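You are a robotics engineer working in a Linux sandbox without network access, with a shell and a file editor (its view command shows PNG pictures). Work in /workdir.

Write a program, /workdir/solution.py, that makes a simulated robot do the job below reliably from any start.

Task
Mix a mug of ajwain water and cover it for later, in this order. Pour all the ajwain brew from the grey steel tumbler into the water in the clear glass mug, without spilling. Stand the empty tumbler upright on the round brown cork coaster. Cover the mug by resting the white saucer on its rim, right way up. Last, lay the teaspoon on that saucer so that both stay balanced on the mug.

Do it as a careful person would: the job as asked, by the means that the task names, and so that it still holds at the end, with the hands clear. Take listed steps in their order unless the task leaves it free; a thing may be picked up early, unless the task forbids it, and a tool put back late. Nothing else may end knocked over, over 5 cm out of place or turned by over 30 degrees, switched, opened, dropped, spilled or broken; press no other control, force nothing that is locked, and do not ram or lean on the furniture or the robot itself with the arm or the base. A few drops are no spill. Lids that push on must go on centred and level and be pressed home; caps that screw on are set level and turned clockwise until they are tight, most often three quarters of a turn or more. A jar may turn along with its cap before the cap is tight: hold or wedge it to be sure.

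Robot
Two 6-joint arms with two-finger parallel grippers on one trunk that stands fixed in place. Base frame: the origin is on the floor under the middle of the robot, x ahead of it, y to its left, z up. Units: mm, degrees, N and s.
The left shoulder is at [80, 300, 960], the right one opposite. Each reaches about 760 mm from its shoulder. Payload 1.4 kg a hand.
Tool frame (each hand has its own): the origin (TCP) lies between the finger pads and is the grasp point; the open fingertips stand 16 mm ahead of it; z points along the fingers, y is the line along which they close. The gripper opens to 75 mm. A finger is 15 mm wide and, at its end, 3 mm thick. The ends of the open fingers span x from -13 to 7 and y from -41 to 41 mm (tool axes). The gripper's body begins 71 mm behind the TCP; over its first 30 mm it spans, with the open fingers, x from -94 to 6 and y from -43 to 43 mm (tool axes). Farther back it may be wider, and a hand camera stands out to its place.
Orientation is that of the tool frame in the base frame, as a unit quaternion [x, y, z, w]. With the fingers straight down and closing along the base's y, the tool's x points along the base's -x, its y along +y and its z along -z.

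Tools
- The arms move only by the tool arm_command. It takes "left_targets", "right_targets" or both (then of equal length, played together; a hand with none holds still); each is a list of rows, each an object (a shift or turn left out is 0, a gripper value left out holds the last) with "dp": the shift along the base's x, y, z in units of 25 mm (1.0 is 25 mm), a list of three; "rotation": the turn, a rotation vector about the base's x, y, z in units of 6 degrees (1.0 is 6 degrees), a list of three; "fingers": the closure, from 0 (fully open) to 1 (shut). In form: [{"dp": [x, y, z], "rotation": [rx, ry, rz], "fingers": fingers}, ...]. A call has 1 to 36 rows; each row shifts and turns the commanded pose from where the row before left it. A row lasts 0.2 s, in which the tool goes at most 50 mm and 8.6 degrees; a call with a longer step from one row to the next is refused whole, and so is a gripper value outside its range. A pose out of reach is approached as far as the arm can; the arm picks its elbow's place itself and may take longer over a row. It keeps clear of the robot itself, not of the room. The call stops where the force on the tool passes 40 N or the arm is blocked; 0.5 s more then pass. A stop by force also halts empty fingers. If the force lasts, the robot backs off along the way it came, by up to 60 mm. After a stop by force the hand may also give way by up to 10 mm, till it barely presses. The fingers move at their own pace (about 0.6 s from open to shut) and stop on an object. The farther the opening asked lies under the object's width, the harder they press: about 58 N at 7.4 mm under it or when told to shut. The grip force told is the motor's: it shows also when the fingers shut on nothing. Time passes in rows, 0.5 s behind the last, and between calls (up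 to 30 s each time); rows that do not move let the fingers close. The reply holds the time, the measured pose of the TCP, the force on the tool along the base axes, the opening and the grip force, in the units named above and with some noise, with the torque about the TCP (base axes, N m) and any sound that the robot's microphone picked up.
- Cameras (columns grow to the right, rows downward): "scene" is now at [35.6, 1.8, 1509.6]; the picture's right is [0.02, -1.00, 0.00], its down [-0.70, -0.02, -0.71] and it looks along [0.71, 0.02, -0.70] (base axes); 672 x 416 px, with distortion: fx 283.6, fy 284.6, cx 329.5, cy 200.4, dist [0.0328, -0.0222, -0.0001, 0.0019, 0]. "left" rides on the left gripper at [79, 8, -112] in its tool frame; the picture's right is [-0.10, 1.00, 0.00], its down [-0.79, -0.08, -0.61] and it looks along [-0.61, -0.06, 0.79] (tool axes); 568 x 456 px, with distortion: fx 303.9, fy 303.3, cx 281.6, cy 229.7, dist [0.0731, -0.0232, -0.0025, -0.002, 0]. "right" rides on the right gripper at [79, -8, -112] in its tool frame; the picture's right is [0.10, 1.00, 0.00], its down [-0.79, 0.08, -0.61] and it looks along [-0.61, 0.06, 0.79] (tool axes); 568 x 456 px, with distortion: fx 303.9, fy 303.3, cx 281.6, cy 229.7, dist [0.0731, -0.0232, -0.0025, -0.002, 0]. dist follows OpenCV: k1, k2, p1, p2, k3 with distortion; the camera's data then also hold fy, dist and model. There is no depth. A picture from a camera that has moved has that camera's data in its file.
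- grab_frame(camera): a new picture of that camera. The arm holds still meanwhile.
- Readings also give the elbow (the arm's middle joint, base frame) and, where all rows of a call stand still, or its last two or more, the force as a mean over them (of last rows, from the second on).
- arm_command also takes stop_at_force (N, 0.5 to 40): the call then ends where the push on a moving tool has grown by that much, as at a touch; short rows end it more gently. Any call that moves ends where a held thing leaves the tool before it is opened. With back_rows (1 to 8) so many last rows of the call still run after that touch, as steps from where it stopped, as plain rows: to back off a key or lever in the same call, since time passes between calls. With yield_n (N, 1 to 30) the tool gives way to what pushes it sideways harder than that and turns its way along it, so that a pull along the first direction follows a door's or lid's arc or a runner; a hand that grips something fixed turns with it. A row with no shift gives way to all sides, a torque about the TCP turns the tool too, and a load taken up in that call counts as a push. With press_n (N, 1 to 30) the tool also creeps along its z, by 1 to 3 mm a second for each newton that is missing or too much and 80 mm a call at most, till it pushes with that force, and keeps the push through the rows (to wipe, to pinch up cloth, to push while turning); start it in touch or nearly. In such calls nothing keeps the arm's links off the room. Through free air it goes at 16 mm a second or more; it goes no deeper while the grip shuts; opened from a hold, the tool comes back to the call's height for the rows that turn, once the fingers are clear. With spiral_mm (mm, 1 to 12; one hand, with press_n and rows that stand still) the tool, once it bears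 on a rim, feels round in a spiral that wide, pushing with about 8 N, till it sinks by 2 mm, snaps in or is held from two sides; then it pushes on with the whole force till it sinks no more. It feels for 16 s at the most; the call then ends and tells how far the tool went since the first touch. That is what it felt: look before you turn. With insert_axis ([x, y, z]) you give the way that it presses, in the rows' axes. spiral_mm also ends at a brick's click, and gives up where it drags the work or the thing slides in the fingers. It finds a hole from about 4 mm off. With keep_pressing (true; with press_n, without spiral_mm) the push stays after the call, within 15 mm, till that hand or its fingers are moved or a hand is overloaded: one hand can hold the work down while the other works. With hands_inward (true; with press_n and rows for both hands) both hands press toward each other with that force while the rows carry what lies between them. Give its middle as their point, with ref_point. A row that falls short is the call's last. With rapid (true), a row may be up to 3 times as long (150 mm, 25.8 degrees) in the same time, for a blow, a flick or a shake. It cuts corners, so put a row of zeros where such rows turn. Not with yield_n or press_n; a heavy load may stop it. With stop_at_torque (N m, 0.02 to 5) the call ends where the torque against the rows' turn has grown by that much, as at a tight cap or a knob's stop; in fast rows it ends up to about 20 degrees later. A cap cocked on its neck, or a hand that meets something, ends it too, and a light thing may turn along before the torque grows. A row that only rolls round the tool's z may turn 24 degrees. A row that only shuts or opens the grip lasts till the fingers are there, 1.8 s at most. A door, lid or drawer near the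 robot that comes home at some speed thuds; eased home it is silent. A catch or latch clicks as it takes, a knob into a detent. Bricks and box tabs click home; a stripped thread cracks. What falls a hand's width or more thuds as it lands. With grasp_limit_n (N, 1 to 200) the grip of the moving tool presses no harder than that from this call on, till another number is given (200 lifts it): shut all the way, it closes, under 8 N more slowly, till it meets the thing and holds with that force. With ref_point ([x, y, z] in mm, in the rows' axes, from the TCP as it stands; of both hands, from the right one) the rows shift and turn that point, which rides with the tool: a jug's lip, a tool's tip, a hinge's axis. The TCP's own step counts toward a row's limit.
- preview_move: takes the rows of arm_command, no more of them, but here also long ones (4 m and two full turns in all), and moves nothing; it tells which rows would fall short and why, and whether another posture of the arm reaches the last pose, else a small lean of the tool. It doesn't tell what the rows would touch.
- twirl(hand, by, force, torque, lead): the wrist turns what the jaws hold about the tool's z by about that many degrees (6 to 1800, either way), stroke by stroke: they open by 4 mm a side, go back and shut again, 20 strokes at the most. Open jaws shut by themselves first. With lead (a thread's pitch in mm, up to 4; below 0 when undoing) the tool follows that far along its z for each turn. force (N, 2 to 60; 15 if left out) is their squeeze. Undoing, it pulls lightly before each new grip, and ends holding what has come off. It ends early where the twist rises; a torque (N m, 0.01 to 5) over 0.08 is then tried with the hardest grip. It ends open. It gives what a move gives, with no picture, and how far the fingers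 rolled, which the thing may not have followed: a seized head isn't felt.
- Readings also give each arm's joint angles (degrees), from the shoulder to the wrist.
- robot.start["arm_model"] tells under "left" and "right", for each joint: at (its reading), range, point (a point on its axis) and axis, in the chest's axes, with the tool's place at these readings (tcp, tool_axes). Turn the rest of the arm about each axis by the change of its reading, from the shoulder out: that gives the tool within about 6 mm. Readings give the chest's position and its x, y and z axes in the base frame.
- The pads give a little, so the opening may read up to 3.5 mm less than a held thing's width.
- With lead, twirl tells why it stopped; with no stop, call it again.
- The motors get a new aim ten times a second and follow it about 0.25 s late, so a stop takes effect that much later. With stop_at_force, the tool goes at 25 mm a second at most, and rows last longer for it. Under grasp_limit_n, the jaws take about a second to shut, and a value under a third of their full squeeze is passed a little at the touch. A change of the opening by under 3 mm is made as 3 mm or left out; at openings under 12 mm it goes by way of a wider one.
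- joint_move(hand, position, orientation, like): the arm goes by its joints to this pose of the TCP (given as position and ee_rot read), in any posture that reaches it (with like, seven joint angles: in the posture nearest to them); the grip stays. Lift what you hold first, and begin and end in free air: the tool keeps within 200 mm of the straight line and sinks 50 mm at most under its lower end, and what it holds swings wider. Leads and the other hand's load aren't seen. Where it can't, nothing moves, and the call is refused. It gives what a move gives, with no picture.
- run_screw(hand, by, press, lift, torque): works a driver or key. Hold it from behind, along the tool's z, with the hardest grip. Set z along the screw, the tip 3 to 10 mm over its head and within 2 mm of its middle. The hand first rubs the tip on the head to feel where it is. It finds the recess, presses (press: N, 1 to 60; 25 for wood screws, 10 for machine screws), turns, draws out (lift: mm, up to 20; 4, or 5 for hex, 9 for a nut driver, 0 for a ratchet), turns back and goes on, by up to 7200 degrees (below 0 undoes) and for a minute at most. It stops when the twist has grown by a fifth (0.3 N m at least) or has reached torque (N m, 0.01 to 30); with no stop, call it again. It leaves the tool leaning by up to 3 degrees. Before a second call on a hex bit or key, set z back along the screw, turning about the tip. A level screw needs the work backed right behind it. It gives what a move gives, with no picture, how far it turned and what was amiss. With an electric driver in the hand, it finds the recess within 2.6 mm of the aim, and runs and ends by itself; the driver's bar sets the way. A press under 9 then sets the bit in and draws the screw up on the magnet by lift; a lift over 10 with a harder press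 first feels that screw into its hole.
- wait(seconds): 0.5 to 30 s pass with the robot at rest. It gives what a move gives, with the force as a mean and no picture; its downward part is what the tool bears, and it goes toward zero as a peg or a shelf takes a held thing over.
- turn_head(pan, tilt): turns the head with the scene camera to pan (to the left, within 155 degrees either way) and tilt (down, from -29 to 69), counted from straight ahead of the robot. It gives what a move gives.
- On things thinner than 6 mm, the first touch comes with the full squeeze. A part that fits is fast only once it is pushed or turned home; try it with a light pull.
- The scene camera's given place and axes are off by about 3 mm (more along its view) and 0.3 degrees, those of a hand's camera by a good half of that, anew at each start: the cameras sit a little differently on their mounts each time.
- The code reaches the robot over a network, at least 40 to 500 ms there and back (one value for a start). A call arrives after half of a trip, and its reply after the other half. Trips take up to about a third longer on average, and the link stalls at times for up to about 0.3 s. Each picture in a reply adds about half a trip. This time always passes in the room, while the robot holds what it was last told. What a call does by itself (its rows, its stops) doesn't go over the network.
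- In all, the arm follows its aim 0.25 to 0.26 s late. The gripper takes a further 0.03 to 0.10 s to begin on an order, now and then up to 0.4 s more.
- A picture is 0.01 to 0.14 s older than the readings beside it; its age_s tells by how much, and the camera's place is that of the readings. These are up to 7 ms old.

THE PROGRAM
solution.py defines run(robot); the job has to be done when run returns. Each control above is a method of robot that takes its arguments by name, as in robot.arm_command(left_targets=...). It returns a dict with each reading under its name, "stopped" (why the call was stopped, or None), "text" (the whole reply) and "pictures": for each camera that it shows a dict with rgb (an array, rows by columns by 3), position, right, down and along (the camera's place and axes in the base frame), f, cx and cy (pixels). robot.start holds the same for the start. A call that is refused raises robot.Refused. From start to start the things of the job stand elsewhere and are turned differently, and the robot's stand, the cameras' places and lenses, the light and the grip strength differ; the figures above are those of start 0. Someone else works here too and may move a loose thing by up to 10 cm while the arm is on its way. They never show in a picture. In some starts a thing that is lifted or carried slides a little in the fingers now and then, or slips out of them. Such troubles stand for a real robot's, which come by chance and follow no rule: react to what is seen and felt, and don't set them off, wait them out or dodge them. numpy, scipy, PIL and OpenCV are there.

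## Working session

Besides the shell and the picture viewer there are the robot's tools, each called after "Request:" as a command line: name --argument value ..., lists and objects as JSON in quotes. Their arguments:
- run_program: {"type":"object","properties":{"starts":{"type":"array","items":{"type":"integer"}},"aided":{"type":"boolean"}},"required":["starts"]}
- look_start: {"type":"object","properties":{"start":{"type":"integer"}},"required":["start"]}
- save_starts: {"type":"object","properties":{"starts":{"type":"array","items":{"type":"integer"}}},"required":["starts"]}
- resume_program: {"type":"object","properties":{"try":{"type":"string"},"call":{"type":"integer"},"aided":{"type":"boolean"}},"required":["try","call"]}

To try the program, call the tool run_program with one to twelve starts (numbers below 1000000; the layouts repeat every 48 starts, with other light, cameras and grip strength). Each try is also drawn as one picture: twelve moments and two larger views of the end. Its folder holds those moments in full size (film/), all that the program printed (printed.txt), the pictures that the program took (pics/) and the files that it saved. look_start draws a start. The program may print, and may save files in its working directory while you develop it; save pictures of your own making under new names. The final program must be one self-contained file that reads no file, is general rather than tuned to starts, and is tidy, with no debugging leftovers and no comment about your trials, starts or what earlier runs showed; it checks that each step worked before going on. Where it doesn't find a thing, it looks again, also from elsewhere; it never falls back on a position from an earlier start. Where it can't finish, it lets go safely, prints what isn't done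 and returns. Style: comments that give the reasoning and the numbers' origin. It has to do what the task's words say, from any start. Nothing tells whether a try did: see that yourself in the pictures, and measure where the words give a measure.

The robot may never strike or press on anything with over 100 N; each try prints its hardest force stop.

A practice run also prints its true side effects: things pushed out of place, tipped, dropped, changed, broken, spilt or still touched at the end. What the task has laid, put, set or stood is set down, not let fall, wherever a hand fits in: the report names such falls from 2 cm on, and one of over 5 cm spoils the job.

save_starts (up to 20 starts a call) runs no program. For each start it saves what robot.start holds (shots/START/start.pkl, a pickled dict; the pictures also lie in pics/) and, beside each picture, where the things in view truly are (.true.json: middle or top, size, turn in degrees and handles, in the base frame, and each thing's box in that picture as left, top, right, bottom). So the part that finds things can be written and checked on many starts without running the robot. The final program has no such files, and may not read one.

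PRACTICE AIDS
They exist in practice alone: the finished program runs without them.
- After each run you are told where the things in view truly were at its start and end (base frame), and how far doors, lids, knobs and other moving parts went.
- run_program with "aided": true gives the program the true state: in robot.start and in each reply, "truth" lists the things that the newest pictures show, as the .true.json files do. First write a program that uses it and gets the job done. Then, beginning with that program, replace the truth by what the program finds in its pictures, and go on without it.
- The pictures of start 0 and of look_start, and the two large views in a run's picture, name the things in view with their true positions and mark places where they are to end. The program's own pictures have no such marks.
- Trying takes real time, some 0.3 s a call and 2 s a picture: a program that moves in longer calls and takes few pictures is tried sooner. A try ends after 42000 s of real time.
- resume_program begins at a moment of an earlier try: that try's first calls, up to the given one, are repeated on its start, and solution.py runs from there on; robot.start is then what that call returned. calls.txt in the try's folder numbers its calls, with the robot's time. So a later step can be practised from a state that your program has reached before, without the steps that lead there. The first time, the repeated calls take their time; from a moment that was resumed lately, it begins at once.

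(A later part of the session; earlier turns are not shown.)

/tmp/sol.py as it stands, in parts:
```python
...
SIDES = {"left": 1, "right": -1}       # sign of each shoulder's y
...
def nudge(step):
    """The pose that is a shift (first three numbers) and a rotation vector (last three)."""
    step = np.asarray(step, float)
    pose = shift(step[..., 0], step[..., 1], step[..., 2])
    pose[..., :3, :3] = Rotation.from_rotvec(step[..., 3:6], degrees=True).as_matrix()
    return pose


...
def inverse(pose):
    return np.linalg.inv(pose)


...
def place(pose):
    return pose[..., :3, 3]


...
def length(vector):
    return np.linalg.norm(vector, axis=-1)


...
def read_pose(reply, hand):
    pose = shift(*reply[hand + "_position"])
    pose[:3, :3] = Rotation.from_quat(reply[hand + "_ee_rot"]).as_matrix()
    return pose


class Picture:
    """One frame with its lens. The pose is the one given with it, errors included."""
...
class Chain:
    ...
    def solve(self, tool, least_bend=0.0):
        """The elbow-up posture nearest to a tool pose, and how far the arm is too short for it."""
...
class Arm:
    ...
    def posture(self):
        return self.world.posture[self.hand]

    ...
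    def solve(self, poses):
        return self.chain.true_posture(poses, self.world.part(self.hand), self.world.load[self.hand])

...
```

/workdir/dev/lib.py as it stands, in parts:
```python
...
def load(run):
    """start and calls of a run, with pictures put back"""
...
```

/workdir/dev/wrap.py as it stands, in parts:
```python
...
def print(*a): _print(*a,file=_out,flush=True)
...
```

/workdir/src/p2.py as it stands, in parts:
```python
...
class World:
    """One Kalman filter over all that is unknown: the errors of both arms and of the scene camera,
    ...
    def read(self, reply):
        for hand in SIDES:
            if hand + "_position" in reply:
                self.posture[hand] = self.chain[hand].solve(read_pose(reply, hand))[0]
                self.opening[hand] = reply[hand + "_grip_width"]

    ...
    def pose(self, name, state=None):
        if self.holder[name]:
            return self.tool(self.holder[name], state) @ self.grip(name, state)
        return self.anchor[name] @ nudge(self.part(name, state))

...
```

```bash
cd /workdir; cat dev/wrap.py dev/wrap2.py; cat dev/sim.py dev/simall.sh dev/ed.py dev/pic.py dev/replay.py dev/c3.py dev/c4.py dev/c5.py; ls runs
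```

```text
# ---- development wrapper
import pickle as _pk, traceback as _tb
np.set_printoptions(precision=1, suppress=True, linewidth=200)
_TN={'saucer':'saucer','coaster':'coaster','tumbler':'steel tumbler','mug':'rim of the glass mug','teaspoon':'teaspoon'}
class _Proxy:
    def __init__(s, r): s.r=r; s.start=r.start; s.Refused=r.Refused; s.log=[]; s.truth=r.start.get('truth',[]); s.clock=0
    def __getattr__(s, k):
        def f(**kw):
            try: rep=getattr(s.r,k)(**kw)
            except s.r.Refused as e:
                s.log.append((k,kw,('refused',str(e)))); print('REFUSED',k,e); raise
            small={a:b for a,b in rep.items() if a!='pictures'}
            small['pictures']={c:{a:b for a,b in p.items() if a!='rgb'} for c,p in rep.get('pictures',{}).items()}
            s.log.append((k,kw,small)); s.clock=rep.get('clock',s.clock)
            if rep.get('truth'): s.truth=rep['truth']
            extra=[l for l in rep['text'].split('\n') if l.split(':')[0] not in rep and l.strip() and l!='taken']
            if rep['stopped'] or extra: print('   [%d] %s stopped=%s %s'%(len(s.log),k,rep['stopped'],' / '.join(extra)[:300]))
            return rep
        return f
def tr(robot,name):
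    for t in robot.truth:
        if t['name']==_TN[name]: return 'true %s tilt %s yaw %s'%(np.array(t.get('centre') or t.get('top')).astype(int),t.get('tilt'),t.get('yaw'))+str({k:v for k,v in t.items() if k not in('name','centre','top','size','yaw','tilt','foot_top_z','box','handles')} or '')
    return name+' not in truth'
_run=run
_out=open('dev.txt','w'); _print=print
def print(*a): _print(*a,file=_out,flush=True)
def run(robot):
    p=_Proxy(robot)
    try: _run(p)
    except Exception: print(_tb.format_exc()); _print(_tb.format_exc()[-200:])
    _pk.dump((robot.start,p.log),open('log.pkl','wb'))
def _note(arm, what, name=None, tool=None):
    job=_J[0]; r=job.robot; w=job.world; name=name or arm.held or _J[1]
    if r.truth: r.grab_frame(camera=arm.hand)
    e=''
    if tool is not None:
        e=step_of(arm.pose@inverse(tool)); e[:3]=place(arm.pose)-place(tool); e='err %s'%e
    est=''
    if name in w.anchor: P=w.pose(name); est='%s %.0f'%(place(P@shift(0,0,HEIGHT[name]/2)),lean(P))+(' yaw %.0f'%bearing(P[:3,0]) if name=='teaspoon' else '')
    print('%4d #%d %-7s %s %s w %.1f | est %s | %s'%(r.clock,len(r.log),what,arm.hand[0],e,arm.opening,est,tr(r,name) if r.truth and name else ''))
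_J=[None,None]
def _wrap(cls,name,after=None,before=None):
    f=getattr(cls,name)
    def g(self,*a,**k):
        if before: before(self,*a,**k)
        out=f(self,*a,**k)
        if after: after(self,*a,**k)
        return out
    setattr(cls,name,g)
_wrap(Job,'__init__',lambda s,r: _J.__setitem__(0,s))
def _pk0(s,arm,name,grip):
    _J[1]=name; print('PICK',name,arm.hand,np.argmin([abs(g-grip).sum() for g,_ in grips(name)]))
_wrap(Job,'pick',before=_pk0)
_wrap(Arm,'fingers',lambda s,o,**k: (o==0 or s.world.anchor and _J[1] and length(place(s.pose)-place(s.world.pose(_J[1])))<110) and _note(s,'jaws%d'%o))
_wrap(Arm,'line',lambda s,p,*a: _J[1] and _note(s,'line',None,p))
_wrap(Arm,'settle',lambda s,p,w=0: w<3 and _note(s,'settle',None,p))
_wrap(Job,'set_down',before=lambda s,arm,p: print('SET',arm.held,place(p),'lean %.0f'%lean(p),'pitch %.0f'%(lean(s.tool_for(arm,p))-90)))
_look=Job.look
def _look2(self,camera,sought=()):
    w=self.world; q={}; chk=w.check; fnd=w.find
    def check(p,n):
        w.last=None; r=chk(p,n)
        if r is not None and n not in q: q[n]='%s%s%s'%(n[:3],'+' if r else '-',('%.2f/%.0f'%w.last) if w.last and (not r or w.last[1]>12 or w.last[0]<.75) else '')
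        return r
    def find(p,n):
        q.setdefault(n,''); b=n in w.anchor and place(w.pose(n)); r=fnd(p,n); q[n]+=' find-%s%s'%(n[:3],('=%s'%(place(w.pose(n))-b)[:2] if b is not False else '!') if r else '?'); return r
    w.check=check; w.find=find
    try: out=_look(self,camera,sought)
    finally: del w.check, w.find
    o='     #%d %-5s %s'%(len(self.robot.log),camera,' '.join(q.values()))
    for n in w.anchor:
        if w.holder[n]==camera and out[n]: o+=' d%s'%w.part(n)
    last=self.__dict__.setdefault('_t',{})
    for t in self.robot.truth:
        n=[n for n in _TN if _TN[n]==t['name']]
        if not n: continue
        c=np.array(t.get('centre') or t['top'])
        if n[0] in last and length(c-last[n[0]])>2 and not w.holder.get(n[0]): o+=' MOVED %s %s'%(n[0],c-last[n[0]])
        last[n[0]]=c
        if w.holder.get(n[0]): del last[n[0]]
    print(o); return out
Job.look=_look2
_dev=World.develop; _snap={}
def _develop(w,camera,data):
    _snap[len(_J[0].robot.log)]=(camera,copy.deepcopy({k:getattr(w,k) for k in ('state','cov','posture','opening','load','anchor','holder')})); return _dev(w,camera,data)
World.develop=_develop
_run2=run
def run(robot):
    _run2(robot); _pk.dump(_snap,open('snap.pkl','wb'))
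"""offline: perfect arms, no pictures; exercises the planning on the saved layouts"""
import lib; from lib import *
import traceback
class Fake:
    class Refused(Exception): pass
    def __init__(s,start): s.start=start; s.cmd={h:read_pose(start,h) for h in SIDES}; s.w={h:75. for h in SIDES}; s.rows=0; s.calls=0; s.want=None
    def rep(s):
        r={'stopped':None}
        for h in SIDES: r[h+'_position']=place(s.cmd[h]); r[h+'_ee_rot']=Rotation.from_matrix(s.cmd[h][:3,:3]).as_quat(); r[h+'_grip_width']=s.w[h]
        return r
    def arm_command(s,left_targets=None,right_targets=None,**k):
        h='left' if left_targets else 'right'; rows=left_targets or right_targets; assert len(rows)<=36,len(rows); s.calls+=1; s.rows+=len(rows)
        for row in rows:
            dp=25*np.array(row.get('dp',[0,0,0])); ro=6*np.array(row.get('rotation',[0,0,0])); assert length(dp)<50 and length(ro)<8.6,(dp,ro)
            p=place(s.cmd[h])+dp; s.cmd[h]=nudge(np.r_[0,0,0,ro])@s.cmd[h]; s.cmd[h][:3,3]=p
            if 'fingers' in row: s.w[h]=75*(1-row['fingers']) or {'tumbler':64.5,'saucer':3,'teaspoon':6}[s.want]
        return s.rep()
    def wait(s,**k): return s.rep()
    def turn_head(s,**k): return s.rep()
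Arm.STICTION=Arm.STICTION*0; Arm.SOFTNESS=Arm.SOFTNESS*0
_pick=Job.pick; _hover=Job.hover
def go(seed,move=None):
    d,T=shot(seed); f=Fake(d); out=[]
    if move: move(T)
    def look(self,camera,sought=()):
        for name in sought:
            if name not in self.world.anchor: self.world.put(name,T[name],ON_WORKTOP)
        return {n:True for n in DRUMS}
    Job.look=look
    def pick(self,arm,name,grip):
        f.want=name; g=np.argmin([abs(g-grip).sum() for g,_ in grips(name)]); out.append('%s:%s%d'%(name[:3],arm.hand[0].upper(),g)); return _pick(self,arm,name,grip)
    Job.pick=pick
    lib.print=lambda *a: out.append('%.0f%s'%(a[2],'r' if a[4] else '')) if a[0]=='fetch' else out.append(' '.join(map(str,a)))
    t=time.time()
    try: run(f)
    except Exception as e: out.append('FAIL '+repr(e)+' @'+'>'.join(fr.name for fr in traceback.extract_tb(e.__traceback__)[2:]))
    print(seed,'%.0fs'%(time.time()-t),f.rows//5,' '.join(out),flush=True)
if __name__=='__main__':
    for s in eval(sys.argv[1]): go(s)
cd /workdir/dev; export OMP_NUM_THREADS=1; python sim.py "$1[0::2]" > /tmp/a.txt & sleep 2; python sim.py "$1[1::2]" > /tmp/b.txt; wait; cat /tmp/a.txt /tmp/b.txt | sort -n | cut -c1-250
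def sub(f,a,b):
    f='/workdir/src/p%d.py'%f; s=open(f).read(); assert s.count(a)==1,(f,a,s.count(a)); open(f,'w').write(s.replace(a,b))
def cut(f,a,b,new):
    f='/workdir/src/p%d.py'%f; s=open(f).read(); assert s.count(a)==1,(f,a,s.count(a)); i=s.index(a); j=s.index(b,i) if b else len(s); open(f,'w').write(s[:i]+new+s[j:])
"""pic.py run ncols scale idx...: pictures by their number in the dev log"""
import sys,glob,pickle,os,subprocess
run=glob.glob('/workdir/runs/'+sys.argv[1]+'*')[0]; s,log=pickle.load(open(run+'/log.pkl','rb'))
files=sorted((f for f in glob.glob(run+'/pics/*.png') if not os.path.basename(f).startswith('000')),key=lambda f:int(os.path.basename(f).split('_')[0]))
m={i+1:files.pop(0) for i,(k,kw,r) in enumerate(log) if k=='grab_frame' and files}
import cv2,numpy as np
n,sc=int(sys.argv[2]),float(sys.argv[3]); ims=[]
for a in sys.argv[4:]:
    im=cv2.imread(m[int(a)]); im=(255*(im/255)**.75).astype(np.uint8)
    if not m[int(a)].endswith('scene.png'): im=im[::-1,::-1].copy()
    im=cv2.resize(im,None,fx=sc,fy=sc,interpolation=cv2.INTER_CUBIC if sc>1 else cv2.INTER_AREA); cv2.putText(im,'#'+a,(5,18),0,.55,(0,255,255),1); ims.append(im)
h=max(i.shape[0] for i in ims);w=max(i.shape[1] for i in ims)
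ims=[cv2.copyMakeBorder(i,0,h-i.shape[0],0,w-i.shape[1],0) for i in ims]
while len(ims)%n: ims.append(np.zeros_like(ims[0]))
cv2.imwrite('/workdir/dev/t.png',np.vstack([np.hstack(ims[i:i+n]) for i in range(0,len(ims),n)]))
"""re-runs the program's own code against a logged run, as long as it asks for the same pictures; hook(job,camera,picture,n) is called before each look"""
import lib; from lib import *
import copy
def snapshots(run):
    """uses the run's own solution.py to get the world before each look"""
    run=glob.glob('/workdir/runs/'+run+'*')[0]
    if os.path.exists(run+'/snap.pkl'): return pickle.load(open(run+'/snap.pkl','rb'))
    s,log=load(run); G={}; code=open(run+'/solution.py').read().replace("open('dev.txt','w')","open('/dev/null','w')").replace("_pk.dump((robot.start,p.log),open('log.pkl','wb'))","pass")
    exec(compile(code,run+'/solution.py','exec'),G); out={}
    class R:
        class Refused(Exception): pass
        start=s; i=0
        def __getattr__(me,k):
            def f(**kw):
                k2,kw2,r=log[me.i]; me.i+=1; assert k2==k,(me.i,k,k2); return r
            return f
    r=R(); dev=G['World'].develop
    def develop(w,camera,data):
        out[r.i]=(camera,copy.deepcopy({k:getattr(w,k) for k in ('state','cov','posture','opening','load','anchor','holder')})); return dev(w,camera,data)
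    G['World'].develop=develop; G['_print']=lambda *a,**k:0; G['run'](r)
    pickle.dump(out,open(run+'/snap.pkl','wb')); return out
def views(run,which=None):
    s,log=load(run); sn=snapshots(run)
    for n,(camera,d) in sn.items():
        if which is None or n in which:
            w=World(s); w.__dict__.update(copy.deepcopy(d)); r=log[n-1][2]
            yield n,w,w.develop(camera,r['pictures'][camera]),r
if __name__=='__main__':
    ims=[]
    for a in sys.argv[2:]:
        run,ns=a.split(':')
        for n,w,pic,r in views(run,eval('['+ns+']')):
            o=''
            for m in list(w.anchor):
                w.last=None; f=w.check(pic,m)
                if f is not None: o+=' %s%s%s'%(m[:3],'+' if f else '-','%.2f'%w.last[0] if w.last else '')
            im=draw(w,pic)
            if pic.camera!='scene': im=im[::-1,::-1].copy()
            cv2.putText(im,'%d'%n+o,(5,18),0,.55,(0,255,255),1); ims.append(im)
    mosaic(ims,int(sys.argv[1]))
from lib import *
S=eval(sys.argv[1]); ims=[]
for s in S:
    d,T=shot(s); w=World(d); t=''; im=np.full((300,420,3),255,np.uint8); P=lambda p:(int(210-p[1]*.55),int(300-(p[0]-320)*.55))
    for j,(k,c) in enumerate(zip(DRUMS,[(0,150,0),(0,140,255),(255,0,0),(0,0,255),(0,0,0)])):
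        for x,r,_,_ in DRUMS[k][:1 if k=='saucer' else 9]: cv2.circle(im,P(place(T[k]@shift(x))),int(r*.55),c,1,16)
        cv2.putText(im,'%s %d/%d '%(k[:3],*[length((place(T[k])-w.chain[h].base)[:2]) for h in SIDES]),(35+125*(j%3),12+14*(j//3)),0,.42,c,1,16)
    th={t['name']:t for t in json.load(open(f'/workdir/shots/{s}/pics/000_scene.true.json'))['things']}
    cv2.circle(im,P(th['glass mug']['handles'][0]),4,(0,0,255),-1)
    for hh in SIDES:
        b=w.chain[hh].base; cv2.line(im,P(b),P(place(T['coaster'])),(200,200,0),1,16)
    cv2.putText(im,str(s),(2,18),0,.6,(0,0,0),2); cv2.rectangle(im,(0,0),(419,299),(0,0,0)); ims.append(im)
mosaic(ims,4)
"""true in-hand pose of a thing over a run"""
from lib import *
s,log=load(sys.argv[1]); name=sys.argv[2]; w=World(s); h=sys.argv[3]
for i,(k,kw,r) in enumerate(log):
    if not isinstance(r,dict): continue
    w.read(r)
    if k=='grab_frame':
        t=[t for t in r['truth'] if t['name']==TN[name]]
        if t and w.opening[h]<70:
            T=w.tool(h); print(i+1,'w',w.opening[h],'in tool',carry(inverse(T),[t[0]['centre']])[0],'tilt',t[0]['tilt'],'pitch %.0f'%(lean(T)-90),t[0]['centre'])
    elif k=='arm_command' and w.opening[h]<70: print(i+1,'   move',len(kw.get(h+'_targets',[])),'w',w.opening[h],r[h+'_grip_force'],place(w.tool(h)).round(),r['stopped'])
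from lib import *
s,log=load(sys.argv[1]); w=World(s); lo,hi=int(sys.argv[2]),int(sys.argv[3])
cmd={h:read_pose(s,h) for h in SIDES}; prev={h:w.posture[h] for h in SIDES}
for i,(k,kw,r) in enumerate(log):
    if k!='arm_command': continue
    h='left' if 'left_targets' in kw else 'right'; c0=w.chain[h].solve(cmd[h])[0]
    for row in kw[h+'_targets']:
        p=place(cmd[h])+25*np.array(row.get('dp',[0,0,0])); cmd[h]=nudge(np.r_[0,0,0,6*np.array(row.get('rotation',[0,0,0]))])@cmd[h]; cmd[h][:3,3]=p
    w.read(r); q=w.posture[h]; c=w.chain[h].solve(cmd[h])[0]
    if lo<=i+1<=hi: print(i+1,len(kw[h+'_targets']),'dcmd',c-c0,'dq',q-prev[h],'lead',c-q,np.round(r[h+'_position'],1))
    prev[h]=q
004_start0
005_start0
006_start0
006_start8
007_start0
007_start13
007_start4
008_start0
009_start0
010_start0
011_start0
012_start0
012_start2
012_start3
013_start0
013_start2
013_start3
```

```bash
cd /workdir; cat runs/013_start3/dev.txt | cut -c1-220; cat dev/lib.py
```

```text
     #3 scene  find-sau!  find-coa!  find-tum!  find-mug!  find-tea!
     #7 left  sau+
     #9 left  sau+ mug+
     #11 left  coa+ mug+
     #13 left  sau+ coa+ tum+ mug+
     #15 scene sau+ coa+ tum+ mug+ tea+
     #18 right coa+ tum+ mug+0.76/19
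     #20 right mug+
     #23 right tum+
     #25 right sau+ mug+
     #27 scene sau+ coa+ tum+ mug+ tea+
fetch tumbler 16.780346273001683 15.060888149413916 False
PICK tumbler left 0
     #30 left  sau+ coa+ tum+ mug+0.73/1
     #31 scene sau+ coa+ tum+ mug+ tea+
     #33 left  sau+ coa+ tum+0.93/17
     #34 scene sau+ coa+ tum+ mug+ tea+
 102 #36 line    l err [ 2.6  0.4  1.7  0.1 -0.3  0.1] w 75.1 | est [402.2 153.5 956.6] 0 | true [408 154 957] tilt 0 yaw -113.0
 104 #38 settle  l err [-0.2 -0.9 -0.   0.  -0.  -0.1] w 75.1 | est [402.2 153.5 956.6] 0 | true [408 154 957] tilt 0 yaw -113.0
 106 #40 jaws0   l  w 68.0 | est [402.2 153.5 956.6] 0 | true [410 153 958] tilt 3 yaw -113.0
 109 #42 line    l err [ 1.3 -0.7  3.8 -0.2 -0.4 -0.1] w 65.9 | est [401.5 153.  988.4] 0 | true [408 154 991] tilt 7 yaw -113.0
     #43 left  sau+ coa+ tum+ d[-4.3  0.2 -0.3 -0.3  6.9  0.6]
fetch tumbler 12.879862713551615 15.05762064778948 False
     #45 left  sau+ tum+0.74/2 mug+ d[ 2.1  0.2 -1.9 -0.1  2.4  0. ]
     #46 left  sau+ tum+ mug+ d[ 1.8  0.2 -2.  -0.2  3.1  0.2]
     #47 scene sau+ coa+ tea+  find-mug?
     #49 left  tum+ mug+0.85/17 d[ 0.9 -0.2  1.1  0.1 -2.6  0.1]
     #51 left  tum+ mug+ d[ 0.5  0.1  0.4  0.1  2.9 -0.5]
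     #53 left  tum+ mug+ d[-0.3  0.4 -0.2 -0.1 -0.7 -0.1]
     #55 left  tum+ mug+ d[-4.5 -0.9  3.5  0.4 -2.5  0. ]
     #59 left  sau+ tum+ mug+0.71/0 d[-2.3  1.   2.8 -0.8 -0.7  0.7]
fetch tumbler 0.0 0.0 False
     #61 left  coa+ tum+ mug+0.71/4 d[-2.6 -0.6  1.   0.3 -0.1  0.3]
     #62 left  coa+ tum+ mug+0.70/1 d[-2.4 -0.6  1.   0.3 -0.4  0.4]
     #63 scene sau+ coa+ mug+ tea+
SET tumbler [600.1 143.9 916.3] lean 0 pitch 19
 176 #65 line    l err [ 1.3  1.2  2.   0.  -0.1  0.3] w 61.8 | est [601.4 145.2 972.8] 0 | true [604 147 972] tilt 1 yaw -114.0
 178 #67 settle  l err [ 1.3  0.7  0.8 -0.1 -0.2  0. ] w 61.8 | est [601.4 144.6 971.6] 0 | true [604 147 971] tilt 1 yaw -114.0
 181 #69 line    l err [ 0.5 -0.1  3.7 -0.   0.   0.1] w 61.8 | est [600.6 143.8 964.4] 0 | true [604 147 964] tilt 1 yaw -114.0
 184 #72 jaws75  l  w 74.8 | est [600.1 143.9 962.8] 0 | true [604 146 963] tilt 0 yaw -114.0
 188 #74 line    l err [-0.6 -0.1 -3.1  0.  -0.   0.1] w 74.8 | est [600.1 143.9 962.8] 0 | true [604 146 963] tilt 0 yaw -114.0
     #76 scene sau+ coa+ tum+ mug+ tea+
fetch saucer 1.4655846613529238 0.6966819237426493 False
PICK saucer left 1
     #80 left  sau+
     #81 scene tum+ tea+  find-sau?
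     #84 left  sau+
     #85 scene sau+ tum+ mug+ tea+
 228 #87 line    l err [ 1.4  0.   2.  -0.1  0.2 -0.1] w 21.6 | est [ 589.6 -203.   920. ] 0 | true [ 595 -201  920] tilt 0 yaw -140.0
 230 #89 settle  l err [ 0.4 -0.  -0.7  0.  -0.1  0. ] w 21.6 | est [ 589.6 -203.   920. ] 0 | true [ 595 -201  920] tilt 0 yaw -140.0
 232 #91 jaws0   l  w 1.6 | est [ 589.6 -203.   920. ] 0 | true [ 597 -202  922] tilt 3 yaw -139.0
 235 #93 line    l err [ 1.  -0.9 -5.1  0.5  0.5  0.1] w 1.6 | est [ 592.1 -205.1  948.5] 0 | true [ 596 -202  940] tilt 7 yaw -139.0
     #94 left  sau+ d[-0.  -1.   0.7 -6.9  1.6 -1.4]
fetch saucer 0.6241897910180143 0.6954093849717566 False
     #96 left  sau+ coa+ mug+ d[ 0.  -0.6  0.7 -0.3 -0.   0.1]
     #97 left  sau+ coa+ mug+ d[-0.  -0.7  1.3 -0.3 -0.   0.1]
     #98 scene sau+ tea+  find-mug?
SET saucer [660.8  23.  998.4] lean 0 pitch 21
 247 #100 line    l err [ 0.3  1.4 -4.7  0.4  0.4  0.3] w 1.6 | est [ 661.2   24.9 1011. ] 1 | true [ 665   27 1011] tilt 0 yaw -119.0
 254 #106 settle  l err [-0.5 -0.4 -1.7  0.   0.2 -0. ] w 1.6 | est [ 660.2   22.6 1014.4] 0 | true [ 665   26 1013] tilt 0 yaw -119.0
 256 #108 line    l err [ 0.5 -0.5  2.3 -0.3 -0.4 -0.1] w 1.6 | est [ 661.3   22.5 1009.4] 0 | true [ 666   26 1009] tilt 1 yaw -119.0
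 260 #111 jaws22  l  w 22.4 | est [ 660.8   23.  1008.4] 0 | true [ 666   25 1008] tilt 1 yaw -119.0
 263 #113 line    l err [-0.1 -0.3 -4.2  0.2  0.5  0.2] w 22.4 | est [ 660.8   23.  1008.4] 0 | true [ 666   25 1008] tilt 1 yaw -119.0
     #116 scene sau+ coa+ tum+ mug+ tea+
fetch teaspoon 31.9177624704095 21.972658617372925 False
PICK teaspoon right 0
     #119 right coa+ tum+ tea+
     #120 scene sau+ coa+ tum+ mug+ tea+
     #122 right coa+ tum-0.62/3 mug+0.71/1 tea+
     #123 scene sau+ coa+ tum+ mug+  find-tea?
 293 #126 line    r err [-0.6 -0.1  0.8 -0.2 -0.1  0.1] w 30.2 | est [ 399.9 -204.5  917. ] 0 yaw 5 | true [ 395 -204  918] tilt 0 yaw 5.0
 293 #127 settle  r err [-0.6 -0.1  0.8 -0.2 -0.1  0.1] w 30.2 | est [ 399.9 -204.5  917. ] 0 yaw 5 | true [ 395 -204  918] tilt 0 yaw 5.0
 296 #129 jaws0   r  w 7.3 | est [ 399.9 -204.5  917. ] 0 yaw 5 | true [ 395 -205  918] tilt 0 yaw 5.0
 299 #131 line    r err [-1.1 -0.4  1.8 -0.  -0.1 -0. ] w 7.3 | est [ 398.6 -205.6  949.8] 1 yaw 5 | true [ 394 -205  949] tilt 0 yaw 5.0
     #132 right sau-0.54/13 coa+ tum+0.69/4 mug+
fetch teaspoon 16.083587617038134 21.990210643912388 False
   [133] arm_command stopped=stopped in row 12 (right hand): the held thing left the tool; the commanded pose is now the measured one 
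Traceback (most recent call last):
  File "solution.py", line 1221, in run
    try: _run(p)
         ~~~~^^^
  File "solution.py", line 1190, in run
    job.put_on("teaspoon", job.on_saucer, "saucer")
    ~~~~~~~~~~^^^^^^^^^^^^^^^^^^^^^^^^^^^^^^^^^^^^^
  File "solution.py", line 1178, in put_on
    arm, goal = self.bring(name, goals, base)
                ~~~~~~~~~~^^^^^^^^^^^^^^^^^^^
  File "solution.py", line 1142, in bring
    self.hover(arm, goal)
    ~~~~~~~~~~^^^^^^^^^^^
  File "solution.py", line 1134, in hover
    arm.travel(self.tool_for(arm, goal[0]), 20)
    ~~~~~~~~~~^^^^^^^^^^^^^^^^^^^^^^^^^^^^^^^^^
  File "solution.py", line 776, in travel
    return self.follow(np.vstack([out, across, back_in[::-1]]), pace)
           ~~~~~~~~~~~^^^^^^^^^^^^^^^^^^^^^^^^^^^^^^^^^^^^^^^^^^^^^^^
  File "solution.py", line 707, in follow
    self.send(rows + [{"dp": [0, 0, 0]}])
    ~~~~~~~~~^^^^^^^^^^^^^^^^^^^^^^^^^^^^
  File "solution.py", line 679, in send
    raise Slipped(f"the {self.held} slipped out of the fingers")
<run_path>.Slipped: the teaspoon slipped out of the fingers

import sys,pickle,time,json,glob,os
src=''.join(open(f'/workdir/src/p{i}.py').read() for i in (1,2,3,4) if os.path.exists(f'/workdir/src/p{i}.py'))
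open('/tmp/sol.py','w').write(src)
exec(compile(src,'/tmp/sol.py','exec'))
np.set_printoptions(precision=2,suppress=True,linewidth=200)
TN={'saucer':'saucer','coaster':'coaster','tumbler':'steel tumbler','mug':'rim of the glass mug','teaspoon':'teaspoon'}
def truth(lst):
    T={t['name']:t for t in lst}; o={}
    for n,k in TN.items():
        if k in T:
            c=T[k].get('centre') or T[k]['top']; z=T[k]['foot_top_z'][0] if 'foot_top_z' in T[k] else c[2]-90
            o[n]=shift(c[0],c[1],z)@turn('z',T[k]['yaw'] if n=='teaspoon' else 0)
    return o
def shot(s):
    return pickle.load(open(f'/workdir/shots/{s}/start.pkl','rb')), truth(json.load(open(f'/workdir/shots/{s}/pics/000_scene.true.json'))['things'])
def draw(w,pic,names=None,z=1):
    im=np.clip(255*(pic.rgb[...,::-1]/255)**.7,0,255).astype(np.uint8); im[pic.free<.5]//=2; im[...,0][pic.free<.5]+=30
    im=cv2.resize(im,None,fx=z,fy=z,interpolation=cv2.INTER_CUBIC)
    for n in names or w.anchor:
        if n=='teaspoon': pts=np.vstack([spoon_handle(0),spoon_bowl(24,16)]); px=pic.pixels(carry(inverse(w.eye(pic))@w.pose(n),pts))
        else: pts,px,_,_=w.project(pic,n,looks(n,place(inverse(w.pose(n))@w.eye(pic))),w.state)
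        v=w.visible(pic,n,carry(w.pose(n),pts))
        for p,k in zip(px,v):
            if abs(p).max()<2000: cv2.circle(im,tuple(int(round((a+.5)*z-.5)) for a in p),1,(0,255,0) if k else (0,0,255),-1)
    return im
def mosaic(ims,n,out='/workdir/dev/t.png'):
    h=max(i.shape[0] for i in ims);w=max(i.shape[1] for i in ims)
    ims=[cv2.copyMakeBorder(i,0,h-i.shape[0],0,w-i.shape[1],0) for i in ims]
    while len(ims)%n: ims.append(np.zeros_like(ims[0]))
    cv2.imwrite(out,np.vstack([np.hstack(ims[i:i+n]) for i in range(0,len(ims),n)]))
def load(run):
    """start and calls of a run, with pictures put back"""
    if not os.path.isdir(run): run=glob.glob('/workdir/runs/'+run+'*')[0]
    s,log=pickle.load(open(run+'/log.pkl','rb')); files=sorted(f for f in glob.glob(run+'/pics/*.png') if not os.path.basename(f).startswith('000'))
    for k,kw,r in log:
        if k=='grab_frame':
            f=files.pop(0); assert f.endswith(kw['camera']+'.png'),f
            r['pictures'][kw['camera']]['rgb']=cv2.imread(f)[...,::-1]; r['file']=os.path.basename(f)[:-4]
    return s,log
def frames(run,names=('saucer','coaster','tumbler','mug')):
    """runs the filter over a run's pictures, things starting from the truth; yields before each picture's fits"""
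    s,log=load(run); w=World(s); T=truth(s['truth']); T.update(truth(next(r for k,_,r in log if k=='grab_frame')['truth']))
    for n in T: w.put(n,T[n],[1,1,.3,.1,.1,0])
    for k,kw,r in log:
        if k=='grab_frame':
            pic=w.develop(kw['camera'],r['pictures'][kw['camera']]); yield w,pic,r
            for n in names: w.fit(pic,n)
        elif isinstance(r,dict): w.read(r)
def rectify(w,pic,pose,half=60,lo=-15,hi=110,z=5):
    """view of the vertical plane through a thing, facing the eye"""
    e=place(inverse(pose)@w.eye(pic)); F=pose@turn('z',bearing(-e))
    y,h=np.meshgrid(np.arange(half,-half,-1/z),np.arange(hi,lo,-1/z)); X=np.stack([0*y,y,h],-1)
    uv=pic.pixels(carry(inverse(w.eye(pic))@F,X.reshape(-1,3))).reshape(y.shape+(2,))
    return np.clip(255*(sample(pic.rgb,uv)[...,::-1]/255)**.6,0,255).astype(np.uint8),length(e[:2]),e[2]
```

```bash
cd /workdir; sed -n '/PICK teaspoon/,$p' runs/013_start0/dev.txt | cut -c1-220; cd dev; python c5.py 013_start0 150 180; ls ../runs/013_start0 ../runs/013_start0/film
```

```text
PICK teaspoon right 21
     #115 right coa+ tum+ tea+
     #116 scene sau+ coa+ tum+ mug+ tea+
     #118 right mug+ tea- find-tea?
     #119 scene sau+ coa+ tum+ mug+  find-tea?
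     #122 left   find-tea?
     #124 left   find-tea?
     #130 scene sau+ coa+ tum+ mug+ tea+
fetch teaspoon 18.78894879804335 17.46505638407491 False
PICK teaspoon right 21
     #134 right coa+ tum+ tea+
     #135 scene sau+ coa+ tum+ mug+ tea+
     #137 right mug+ tea- find-tea?
     #138 scene sau+ coa+ tum+ mug+  find-tea?
     #141 left   find-tea?
     #143 left   find-tea?
 378 #148 line    r err [ 0.4  0.7  1.8 -0.2 -0.4  0.1] w 30.4 | est [ 407.2 -230.   917. ] 0 yaw 157 | true [ 401 -230  918] tilt 0 yaw 153.0
 378 #149 settle  r err [ 0.4  0.7  1.8 -0.2 -0.4  0.1] w 30.4 | est [ 407.2 -230.   917. ] 0 yaw 157 | true [ 401 -230  918] tilt 0 yaw 153.0
 382 #151 jaws0   r  w 5.8 | est [ 407.2 -230.   917. ] 0 yaw 157 | true [ 401 -231  918] tilt 3 yaw 154.0
 385 #153 line    r err [ 1.   0.2  2.   0.1 -0.1 -0. ] w 5.8 | est [ 408.6 -229.4  950.9] 1 yaw 157 | true [ 403 -230  950] tilt 3 yaw 155.0
     #154 right sau-0.30/2 mug+
fetch teaspoon 11.672093615531185 17.122093615531185 False
     #156 right sau+
     #157 right sau+
     #158 scene sau+ coa+ tum+ mug+
SET teaspoon [ 667.4  -72.5 1013.8] lean 8 pitch 31
 399 #160 line    r err [ -1.3  -0.4 -14.4  -0.7   1.9   0.3] w 5.8 | est [ 664.9  -73.3 1014. ] 6 yaw -159 | true [ 663  -78 1053] tilt 12 yaw -161.0
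 410 #167 settle  r err [-1.1  0.6 18.8  0.8 -2.5 -0. ] w 5.6 | est [ 665.7  -72.2 1047.9] 11 yaw -159 | true [ 649  -85 1034] tilt 2 yaw -160.0
 415 #169 line    r err [ 7.2  1.4  1.6  0.4 -1.8  0. ] w 5.4 | est [ 674.   -71.4 1020.6] 10 yaw -159 | true [ 665  -79 1022] tilt 7 yaw -160.0
 418 #172 jaws30  r  w 29.8 | est [ 667.4  -72.5 1020.8] 0 yaw -159 | true [ 667  -78 1022] tilt 7 yaw -160.0
 422 #174 line    r err [-4.8 -1.8 19.5  0.7 -1.9 -0.1] w 29.8 | est [ 667.4  -72.5 1020.8] 0 yaw -159 | true [ 667  -78 1022] tilt 7 yaw -160.0
     #177 scene sau+ coa+ tum+ mug+ tea- find-tea? MOVED saucer [2. 2. 0.]
150 2 dcmd [0. 0. 0. 0. 0. 0.] dq [ 0.04 -0.19  0.4  -0.59 -0.17 -0.13] lead [-0.   -0.36  0.33  0.11  0.09 -0.03] [ 407.4 -238.6  914.3]
152 8 dcmd [-0.04 -2.92 -6.07  7.84 -0.01 -0.04] dq [-0.07 -2.51 -5.37  7.71  0.07  0.02] lead [ 0.03 -0.77 -0.37  0.23  0.01 -0.09] [ 409.2 -238.1  946.1]
155 30 dcmd [ -2.94  55.09 -90.06  18.35  35.24 -33.05] dq [ -2.87  54.33 -92.35  19.94  35.11 -32.9 ] lead [-0.04 -0.02  1.92 -1.35  0.14 -0.24] [ 655.3  -87.3 1043.4]
159 8 dcmd [ -0.08   7.99 -12.05   3.57   0.3   -0.18] dq [ -0.1   11.7  -16.09   6.68   0.45  -0.31] lead [-0.02 -3.72  5.95 -4.46 -0.01 -0.11] [ 670.1  -82.  1009.9]
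161 5 dcmd [ 0.12 -4.33  6.76 -4.51 -0.6   0.42] dq [  0.14  -9.76  12.8  -11.89  -0.27   0.14] lead [-0.04  1.7  -0.09  2.91 -0.34  0.16] [ 675.8  -79.  1062.8]
162 10 dcmd [-0.15  5.42 -6.76  7.37 -0.04  0.1 ] dq [ -0.12   9.2  -11.37  10.98  -0.23   0.03] lead [-0.07 -2.08  4.52 -0.69 -0.15  0.24] [ 670.9  -82.9 1008.7]
163 5 dcmd [ 0.09 -3.78  5.33 -3.77  0.41  0.04] dq [-0.   -6.45  8.13 -5.41  0.24  0.14] lead [0.01 0.6  1.72 0.94 0.03 0.14] [ 669.2  -82.7 1038.3]
164 5 dcmd [ 0.09  2.69 -5.33  1.8  -0.1  -0.26] dq [ 0.07  2.92 -2.55  1.63 -0.09 -0.04] lead [ 0.04  0.37 -1.05  1.12  0.01 -0.08] [ 671.   -81.5 1019.6]
165 3 dcmd [-0.05 -0.91 -0.24  0.17  0.08 -0.18] dq [ 0.02  2.48 -6.12  4.16  0.08 -0.02] lead [-0.03 -3.02  4.83 -2.87  0.01 -0.24] [ 668.9  -81.8 1023. ]
166 3 dcmd [-0.08 -2.72  5.88 -3.99 -0.1  -0.12] dq [ 0.06 -5.74  9.18 -6.85 -0.2  -0.  ] lead [-0.18 -0.    1.53 -0.    0.1  -0.36] [ 670.7  -81.  1041.8]
168 14 dcmd [-0.17  1.21  3.7  -2.58  0.33 -0.06] dq [-0.17  1.14  3.73 -4.16  0.1  -0.29] lead [-0.19  0.07  1.5   1.58  0.34 -0.13] [ 678.9  -80.  1015.1]
170 3 dcmd [0.   0.09 0.06 0.21 0.   0.  ] dq [-0.05  1.34 -2.65  1.41  0.21 -0.06] lead [-0.14 -1.18  4.21  0.38  0.13 -0.07] [ 680.2  -79.5 1015.2]
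171 2 dcmd [0. 0. 0. 0. 0. 0.] dq [ 0.02 -0.21  1.38  0.27  0.05  0.06] lead [-0.16 -0.96  2.82  0.1   0.08 -0.13] [ 677.   -80.2 1006.7]
173 12 dcmd [-0.1  -2.25 -9.27  8.56  0.1  -0.06] dq [ -0.04  -0.69 -12.59  11.31  -0.03   0.  ] lead [-0.21 -2.52  6.14 -2.65  0.21 -0.19] [ 658.9  -87.3 1068.8]
175 20 dcmd [-28.8  -30.04  39.11  15.58  -1.83   2.63] dq [-28.51 -31.54  45.43  12.54  -1.71   2.32] lead [-0.51 -1.02 -0.17  0.4   0.09  0.12] [ 511.5 -374.8 1043.4]
176 20 dcmd [-34.42 -30.17  32.91  18.79  -1.57   2.55] dq [-34.39 -30.89  32.66  18.76  -1.41   3.36] lead [-0.54 -0.3   0.07  0.43 -0.07 -0.7 ] [ 227.3 -465.7 1042.4]
../runs/013_start0:
calls.txt
dev.txt
film
film.png
log.pkl
pics
printed.txt
snap.pkl
solution.py

../runs/013_start0/film:
00_0s.png
01_33s.png
02_51s.png
03_90s.png
04_116s.png
05_147s.png
06_208s.png
07_238s.png
08_296s.png
09_367s.png
10_396s.png
11_433s.png
```

```bash
cd /workdir/dev; cat > c6.py <<'E'
from lib import *
s,log=load(sys.argv[1]); w=World(s); lo,hi=int(sys.argv[2]),int(sys.argv[3]); h=sys.argv[4]
cmd={k:read_pose(s,k) for k in SIDES}
for i,(k,kw,r) in enumerate(log):
    if k=='arm_command':
        hh='left' if 'left_targets' in kw else 'right'
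        for row in kw[hh+'_targets']:
            p=place(cmd[hh])+25*np.array(row.get('dp',[0,0,0])); cmd[hh]=nudge(np.r_[0,0,0,6*np.array(row.get('rotation',[0,0,0]))])@cmd[hh]; cmd[hh][:3,3]=p
        if r['stopped']: cmd[hh]=read_pose(r,hh)
    if lo<=i+1<=hi and h+'_position' in r:
        w.read(r); print(i+1,k[:5],r['clock'],'cmd',place(cmd[h]).round(1),'pos',r[h+'_position'],'c',w.chain[h].solve(cmd[h])[0][1:4].round(1),'q',w.posture[h][1:4].round(1),r[h+'_joint angles'],r[h+'_wrist_force'])
E
python c6.py 013_start0 152 176 right; python -c "
from lib import *
s,log=load('013_start0'); print(log[158][2]['text']); print(log[159][2]['text'][:1500]); print(s['arm_model']['right']); w=World(s); c=w.chain['right']; print(c.links,c.base,c.low,c.high,c.flange)"
```

```text
152 arm_c 385.0 cmd [ 410.2 -237.5  952.3] pos [409.2, -238.1, 946.1] c [-95.  111.7  35.1] q [-94.2 112.   34.9] [22.7, -4.2, 0.0, 125.8, 21.0, 125.6, 31.6] [-0.4, -0.1, -2.8]
155 arm_c 394.7 cmd [ 656.4  -87.2 1033.9] pos [655.3, -87.3, 1043.4] c [-39.9  21.6  53.4] q [-39.8  19.7  54.8] [19.8, 50.0, 0.0, 33.8, 40.8, 90.3, -1.2] [1.8, 1.1, 2.7]
159 arm_c 399.1 cmd [ 672.3  -81.6 1022.3] pos [670.1, -82.0, 1009.9] c [-31.9   9.6  57. ] q [-28.1   3.6  61.5] [19.8, 61.8, 0.0, 17.4, 47.7, 90.0, -1.5] [2.6, 1.5, -0.1]
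161 arm_c 401.4 cmd [ 671.2  -82.1 1035.3] pos [675.8, -79.0, 1062.8] c [-36.2  16.3  52.5] q [-37.9  16.4  49.6] [19.9, 52.4, 0.0, 29.4, 36.3, 90.3, -1.4] [-12.4, -3.6, -3.4]
162 arm_c 404.2 cmd [ 665.4  -86.  1002.1] pos [670.9, -82.9, 1008.7] c [-30.8   9.6  59.9] q [-28.7   5.   60.6] [19.8, 61.6, 0.0, 18.2, 47.2, 90.5, -1.3] [4.6, 0.6, 2.1]
163 arm_c 406.1 cmd [ 664.7  -83.9 1016.7] pos [669.2, -82.7, 1038.3] c [-34.6  14.9  56.1] q [-35.2  13.2  55.2] [19.8, 54.9, 0.0, 26.9, 41.4, 90.4, -1.1] [-10.6, -5.5, -2.5]
164 arm_c 407.9 cmd [ 669.4  -81.7 1019.7] pos [671.0, -81.5, 1019.6] c [-31.9   9.6  57.9] q [-32.2  10.6  56.8] [19.8, 58.1, 0.0, 23.7, 43.4, 90.3, -1.2] [2.1, -0.3, 0.5]
165 arm_c 409.4 cmd [ 668.4  -82.5 1030.9] pos [668.9, -81.8, 1023.0] c [-32.8   9.3  58.1] q [-29.8   4.5  60.9] [19.9, 59.9, 0.0, 18.9, 46.8, 90.3, -1.2] [5.3, 2.6, -1.3]
166 arm_c 410.8 cmd [ 669.5  -83.6 1030.8] pos [670.7, -81.0, 1041.8] c [-35.5  15.2  54.1] q [-35.5  13.7  54.1] [19.9, 54.8, 0.0, 26.9, 40.6, 90.5, -1.2] [-11.6, -5.0, -4.8]
168 arm_c 415.0 cmd [672.4 -83.6 998.8] pos [678.9, -80.0, 1015.1] c [-34.3  18.9  51.5] q [-34.4  17.4  49.9] [19.8, 55.7, 0.0, 31.1, 36.1, 90.3, -1.5] [0.0, -0.6, 2.2]
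170 arm_c 417.0 cmd [671.7 -83.9 996.7] pos [680.2, -79.5, 1015.2] c [-34.2  18.9  51.7] q [-33.   14.7  51.3] [19.8, 57.1, 0.0, 28.2, 37.8, 90.3, -1.5] [8.3, 3.4, 4.5]
171 arm_c 418.4 cmd [671.7 -83.9 996.7] pos [677.0, -80.2, 1006.7] c [-34.2  18.9  51.7] q [-33.2  16.1  51.6] [19.7, 56.8, 0.0, 29.7, 37.9, 90.2, -1.5] [0.5, 0.6, 1.6]
173 arm_c 422.1 cmd [ 657.7  -89.7 1061.3] pos [658.9, -87.3, 1068.8] c [-36.5   9.7  60.3] q [-33.9   3.5  62.9] [19.7, 56.1, 0.0, 17.2, 49.2, 90.1, -1.6] [-2.9, -1.3, 0.4]
175 arm_c 427.6 cmd [ 508.3 -378.  1051.6] pos [511.5, -374.8, 1043.4] c [-66.5  48.8  75.9] q [-65.5  49.   75.5] [-8.8, 24.5, 0.0, 62.8, 61.6, 91.8, 0.8] [1.3, 0.9, 0.3]
176 arm_c 432.5 cmd [ 223.4 -466.1 1043.3] pos [227.3, -465.7, 1042.4] c [-96.7  81.7  94.6] q [-96.4  81.6  94.2] [-43.3, -6.4, 0.0, 95.3, 80.5, 93.1, 4.1] [2.8, -0.5, 1.6]
clock: 399.1
left_position: [224.7, 476.1, 1044.7]
left_ee_rot: [-0.419, 0.898, 0.064, 0.117]
left_wrist_force: [1.2, 0.5, 0.7]
left_ft_torque: [-0.02, -0.04, -0.04]
left_grip_width: 22.1
left_grip_force: 0.1
left_joint angles: [-46.2, -9.3, 0.0, 97.5, 76.6, 92.0, 3.6]
left_elbow: [44.1, 284.1, 1221.1]
right_position: [670.1, -82.0, 1009.9]
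right_ee_rot: [-0.165, 0.879, 0.071, 0.441]
right_wrist_force: [2.6, 1.5, -0.1]
right_ft_torque: [-0.04, 0.13, -0.05]
right_grip_width: 5.8
right_grip_force: 36.9
right_joint angles: [19.8, 61.8, 0.0, 17.4, 47.7, 90.0, -1.5]
right_elbow: [297.9, -214.9, 1085.0]
right joints allow a turn about the tool's z of: [120.0, -110.0]
chest position: [-0.1, 0.1, 960.0]
chest axes: [[1.0, 0.0, 0.0], [0.0, 1.0, 0.0], [0.0, 0.0, 1.0]]
head pan, tilt: [-0.1, 48.0]
taken
{'at': [-36.2, 1.39, 0.0, 90.76, 88.29, 90.19, -35.61], 'range': [[-148.0, 173.0], [-88.0, 118.0], [0.0, 0.0], [2.0, 175.0], [-88.0, 88.0], [2.0, 178.0], [-118.0, 118.0]], 'point': [[60.0, -300.0, -40.9], [76.2, -311.8, 0.0], [76.2, -311.8, 0.0], [81.3, -315.6, 263.9], [280.7, -461.5, 314.7], [312.1, -484.5, 240.4], [279.9, -461.1, 205.4]], 'axis': [[0.0, 0.0, 1.0], [0.5906, 0.807, 0.0], [0.0, 0.0, 0.0], [0.5906, 0.807, 0.0], [0.5906, 0.807, 0.0], [-0.807, 0.5906, 0.0077], [-0.0081, 0.0019, -1.0]], 'slides': [False, False, False, False, False, False, False], 'tcp': [234.9, -460.4, 74.8], 'tool_axes': [[-0.9999, 0.0102, 0.0082], [0.0102, 0.9999, 0.0018], [-0.0081, 0.0019, -1.0]]}
[np.float64(20.041955992367626), np.float64(263.9766277532919), np.float64(252.24553514383555), np.float64(73.9972543245945)] [  59.9 -299.9  960. ] [-148.   -178.02    9.    -74.23  -88.   -118.01] [173.    27.98 161.25 101.77  88.   117.99] [[  1.     0.     0.    43.94]
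 [  0.     1.     0.     0.  ]
 [  0.     0.     1.   166.27]
 [  0.     0.     0.     1.  ]]
```

```bash
cd /workdir/dev; cat > c7.py <<'E'
from lib import *
for run in sys.argv[2:]:
  s,log=load(run); w=World(s); last={h:read_pose(s,h) for h in SIDES}; o=[]
  for i,(k,kw,r) in enumerate(log):
    if not isinstance(r,dict): continue
    for h in SIDES:
        if h+'_position' in r: last[h]=read_pose(r,h)
    if k=='grab_frame' and kw['camera']!='scene':
        h=kw['camera']; p=Picture(h,r['pictures'][h]); T=p.pose@inverse(w.seat[h]); d=place(T)-place(last[h])
        o.append(length(d))
        if length(d)>float(sys.argv[1]): print(run,i+1,h,d.round(1),'elbow %.1f -> %.1f'%(w.chain[h].solve(last[h])[0][2],w.chain[h].solve(T)[0][2]),r['pictures'][h].get('age_s'))
  print(run,np.percentile(o,[50,80,95]))
E
python c7.py 1.0 013_start0 013_start2 013_start3 012_start0 012_start2 012_start3 011_start0 007_start13 007_start4; python -c "
from lib import *
s,log=load('013_start0'); r=log[159][2]; print(r.keys(), r['pictures']['right'].keys())"
```

```text
013_start0 9 left [ 0.1  0.6 -0.8] elbow 41.6 -> 42.1 0.04
013_start0 23 right [ 0.8 -0.8 -0.3] elbow 53.4 -> 53.7 0.051
013_start0 95 left [ 0.6 -0.6  0.5] elbow 47.3 -> 47.0 0.029
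013_start0 101 left [ 0.6 -0.8  0.3] elbow 71.2 -> 70.8 0.027
013_start0 102 left [ 0.6 -0.8  0.4] elbow 71.2 -> 70.8 0.049
013_start0 160 right [2.2 0.3 4.3] elbow 3.6 -> 4.8 0.037
013_start0 167 right [-1.7 -0.9 -6.9] elbow 13.7 -> 13.5 0.037
013_start0 [0.64 0.83 1.05]
013_start2 63 left [-0.6  0.6  0.6] elbow 87.3 -> 87.5 0.031
013_start2 [0.63 0.86 0.97]
013_start3 11 left [ 0.5  0.8 -0.5] elbow 61.8 -> 61.9 0.041
013_start3 40 left [-0.2 -1.1 -0.1] elbow 132.7 -> 132.6 0.018
013_start3 91 left [ 0.8 -0.7  0. ] elbow 65.7 -> 65.4 0.034
013_start3 113 left [ 0.8 -0.6  0.1] elbow 98.3 -> 98.0 0.018
013_start3 [0.67 0.91 1.02]
012_start0 9 left [ 0.3  0.8 -0.7] elbow 40.7 -> 40.9 0.045
012_start0 12 left [ 0.8 -0.6  0.3] elbow 80.0 -> 79.8 0.029
012_start0 [0.49 0.64 0.86]
012_start2 [0.62 0.75 0.9 ]
012_start3 37 left [ 0.7  0.7 -0.3] elbow 134.3 -> 134.4 0.044
012_start3 38 left [ 0.7  0.7 -0.2] elbow 134.3 -> 134.4 0.049
012_start3 [0.64 0.74 1.04]
011_start0 53 left [ 0.3 -0.9  0.5] elbow 37.6 -> 36.9 0.031
011_start0 88 left [ 0.8 -0.7  0.5] elbow 47.2 -> 46.8 0.022
011_start0 89 left [ 0.8 -0.7  0.6] elbow 47.2 -> 46.8 0.053
011_start0 97 left [ 0.4 -0.5  0.8] elbow 62.3 -> 61.9 0.044
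011_start0 104 left [ 0.8 -0.4  0.6] elbow 76.3 -> 75.9 0.032
011_start0 [0.67 0.95 1.06]
dict_keys(['stopped', 'text', 'taken', 'truth', 'pictures', 'file']) dict_keys(['position', 'right', 'down', 'along', 'f', 'cx', 'cy', 'fy', 'dist', 'model', 'age_s', 'rgb'])Traceback (most recent call last):
  File "/workdir/dev/c7.py", line 12, in <module>
    print(run,np.percentile(o,[50,80,95]))
              ~~~~~~~~~~~~~^^^^^^^^^^^^^^
    return _quantile_unchecked(
        a, q, axis, out, overwrite_input, method, keepdims, weights)
    return _ureduce(a,
                    func=_quantile_ureduce_func,
    ...<5 lines>...
                    overwrite_input=overwrite_input,
                    method=method)
    r = func(a, **kwargs)
    result = _quantile(arr,
                       quantiles=q,
    ...<2 lines>...
                       out=out,
                       weights=wgt)
    slices_having_nans = np.isnan(arr[-1, ...])
                                  ~~~^^^^^^^^^
IndexError: index -1 is out of bounds for axis 0 with size 0
```

```bash
cd /workdir/dev; cat > c8.py <<'E'
from lib import *
rows=[]
for run in sorted(glob.glob('/workdir/runs/*')):
  if not os.path.exists(run+'/log.pkl'): continue
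  s,log=pickle.load(open(run+'/log.pkl','rb')); w=World(s); cmd={k:read_pose(s,k) for k in SIDES}
  for i,(k,kw,r) in enumerate(log):
    if not isinstance(r,dict): continue
    if k=='joint_move': cmd[kw['hand']]=read_pose(r,kw['hand'])
    if k=='arm_command':
      for hh in SIDES:
        if hh+'_targets' not in kw: continue
        for row in kw[hh+'_targets']:
            p=place(cmd[hh])+25*np.array(row.get('dp',[0,0,0])); cmd[hh]=nudge(np.r_[0,0,0,6*np.array(row.get('rotation',[0,0,0]))])@cmd[hh]; cmd[hh][:3,3]=p
        if r['stopped']: cmd[hh]=read_pose(r,hh)
        w.read(r); c=w.chain[hh].solve(cmd[hh])[0]; q=w.posture[hh]
        if min(c[2],q[2])<float(sys.argv[1]): rows.append((c[2],'%s %d %s n%d c %.1f q %.1f lead %s dpos %s F %s'%(run[-11:],i+1,hh[0],len(kw[hh+'_targets']),c[2],q[2],(c-q).round(1),(place(cmd[hh])-r[hh+'_position']).round(1),r[hh+'_wrist_force'])))
for _,t in sorted(rows): print(t)
E
python c8.py 38
```

```text
Traceback (most recent call last):
  File "/workdir/dev/c8.py", line 5, in <module>
    s,log=pickle.load(open(run+'/log.pkl','rb')); w=World(s); cmd={k:read_pose(s,k) for k in SIDES}
    ^^^^^
ValueError: too many values to unpack (expected 2)
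```

```bash
cd /workdir/dev; sed -i "s|  s,log=pickle.load(open(run+'/log.pkl','rb')); w=World|  L=pickle.load(open(run+'/log.pkl','rb'))\n  if len(L)!=2: continue\n  s,log=L; w=World|" c8.py; python c8.py 38
```

```text
Traceback (most recent call last):
  File "/workdir/dev/c8.py", line 8, in <module>
    for i,(k,kw,r) in enumerate(log):
          ^^^^^^^^
ValueError: too many values to unpack (expected 3)
```

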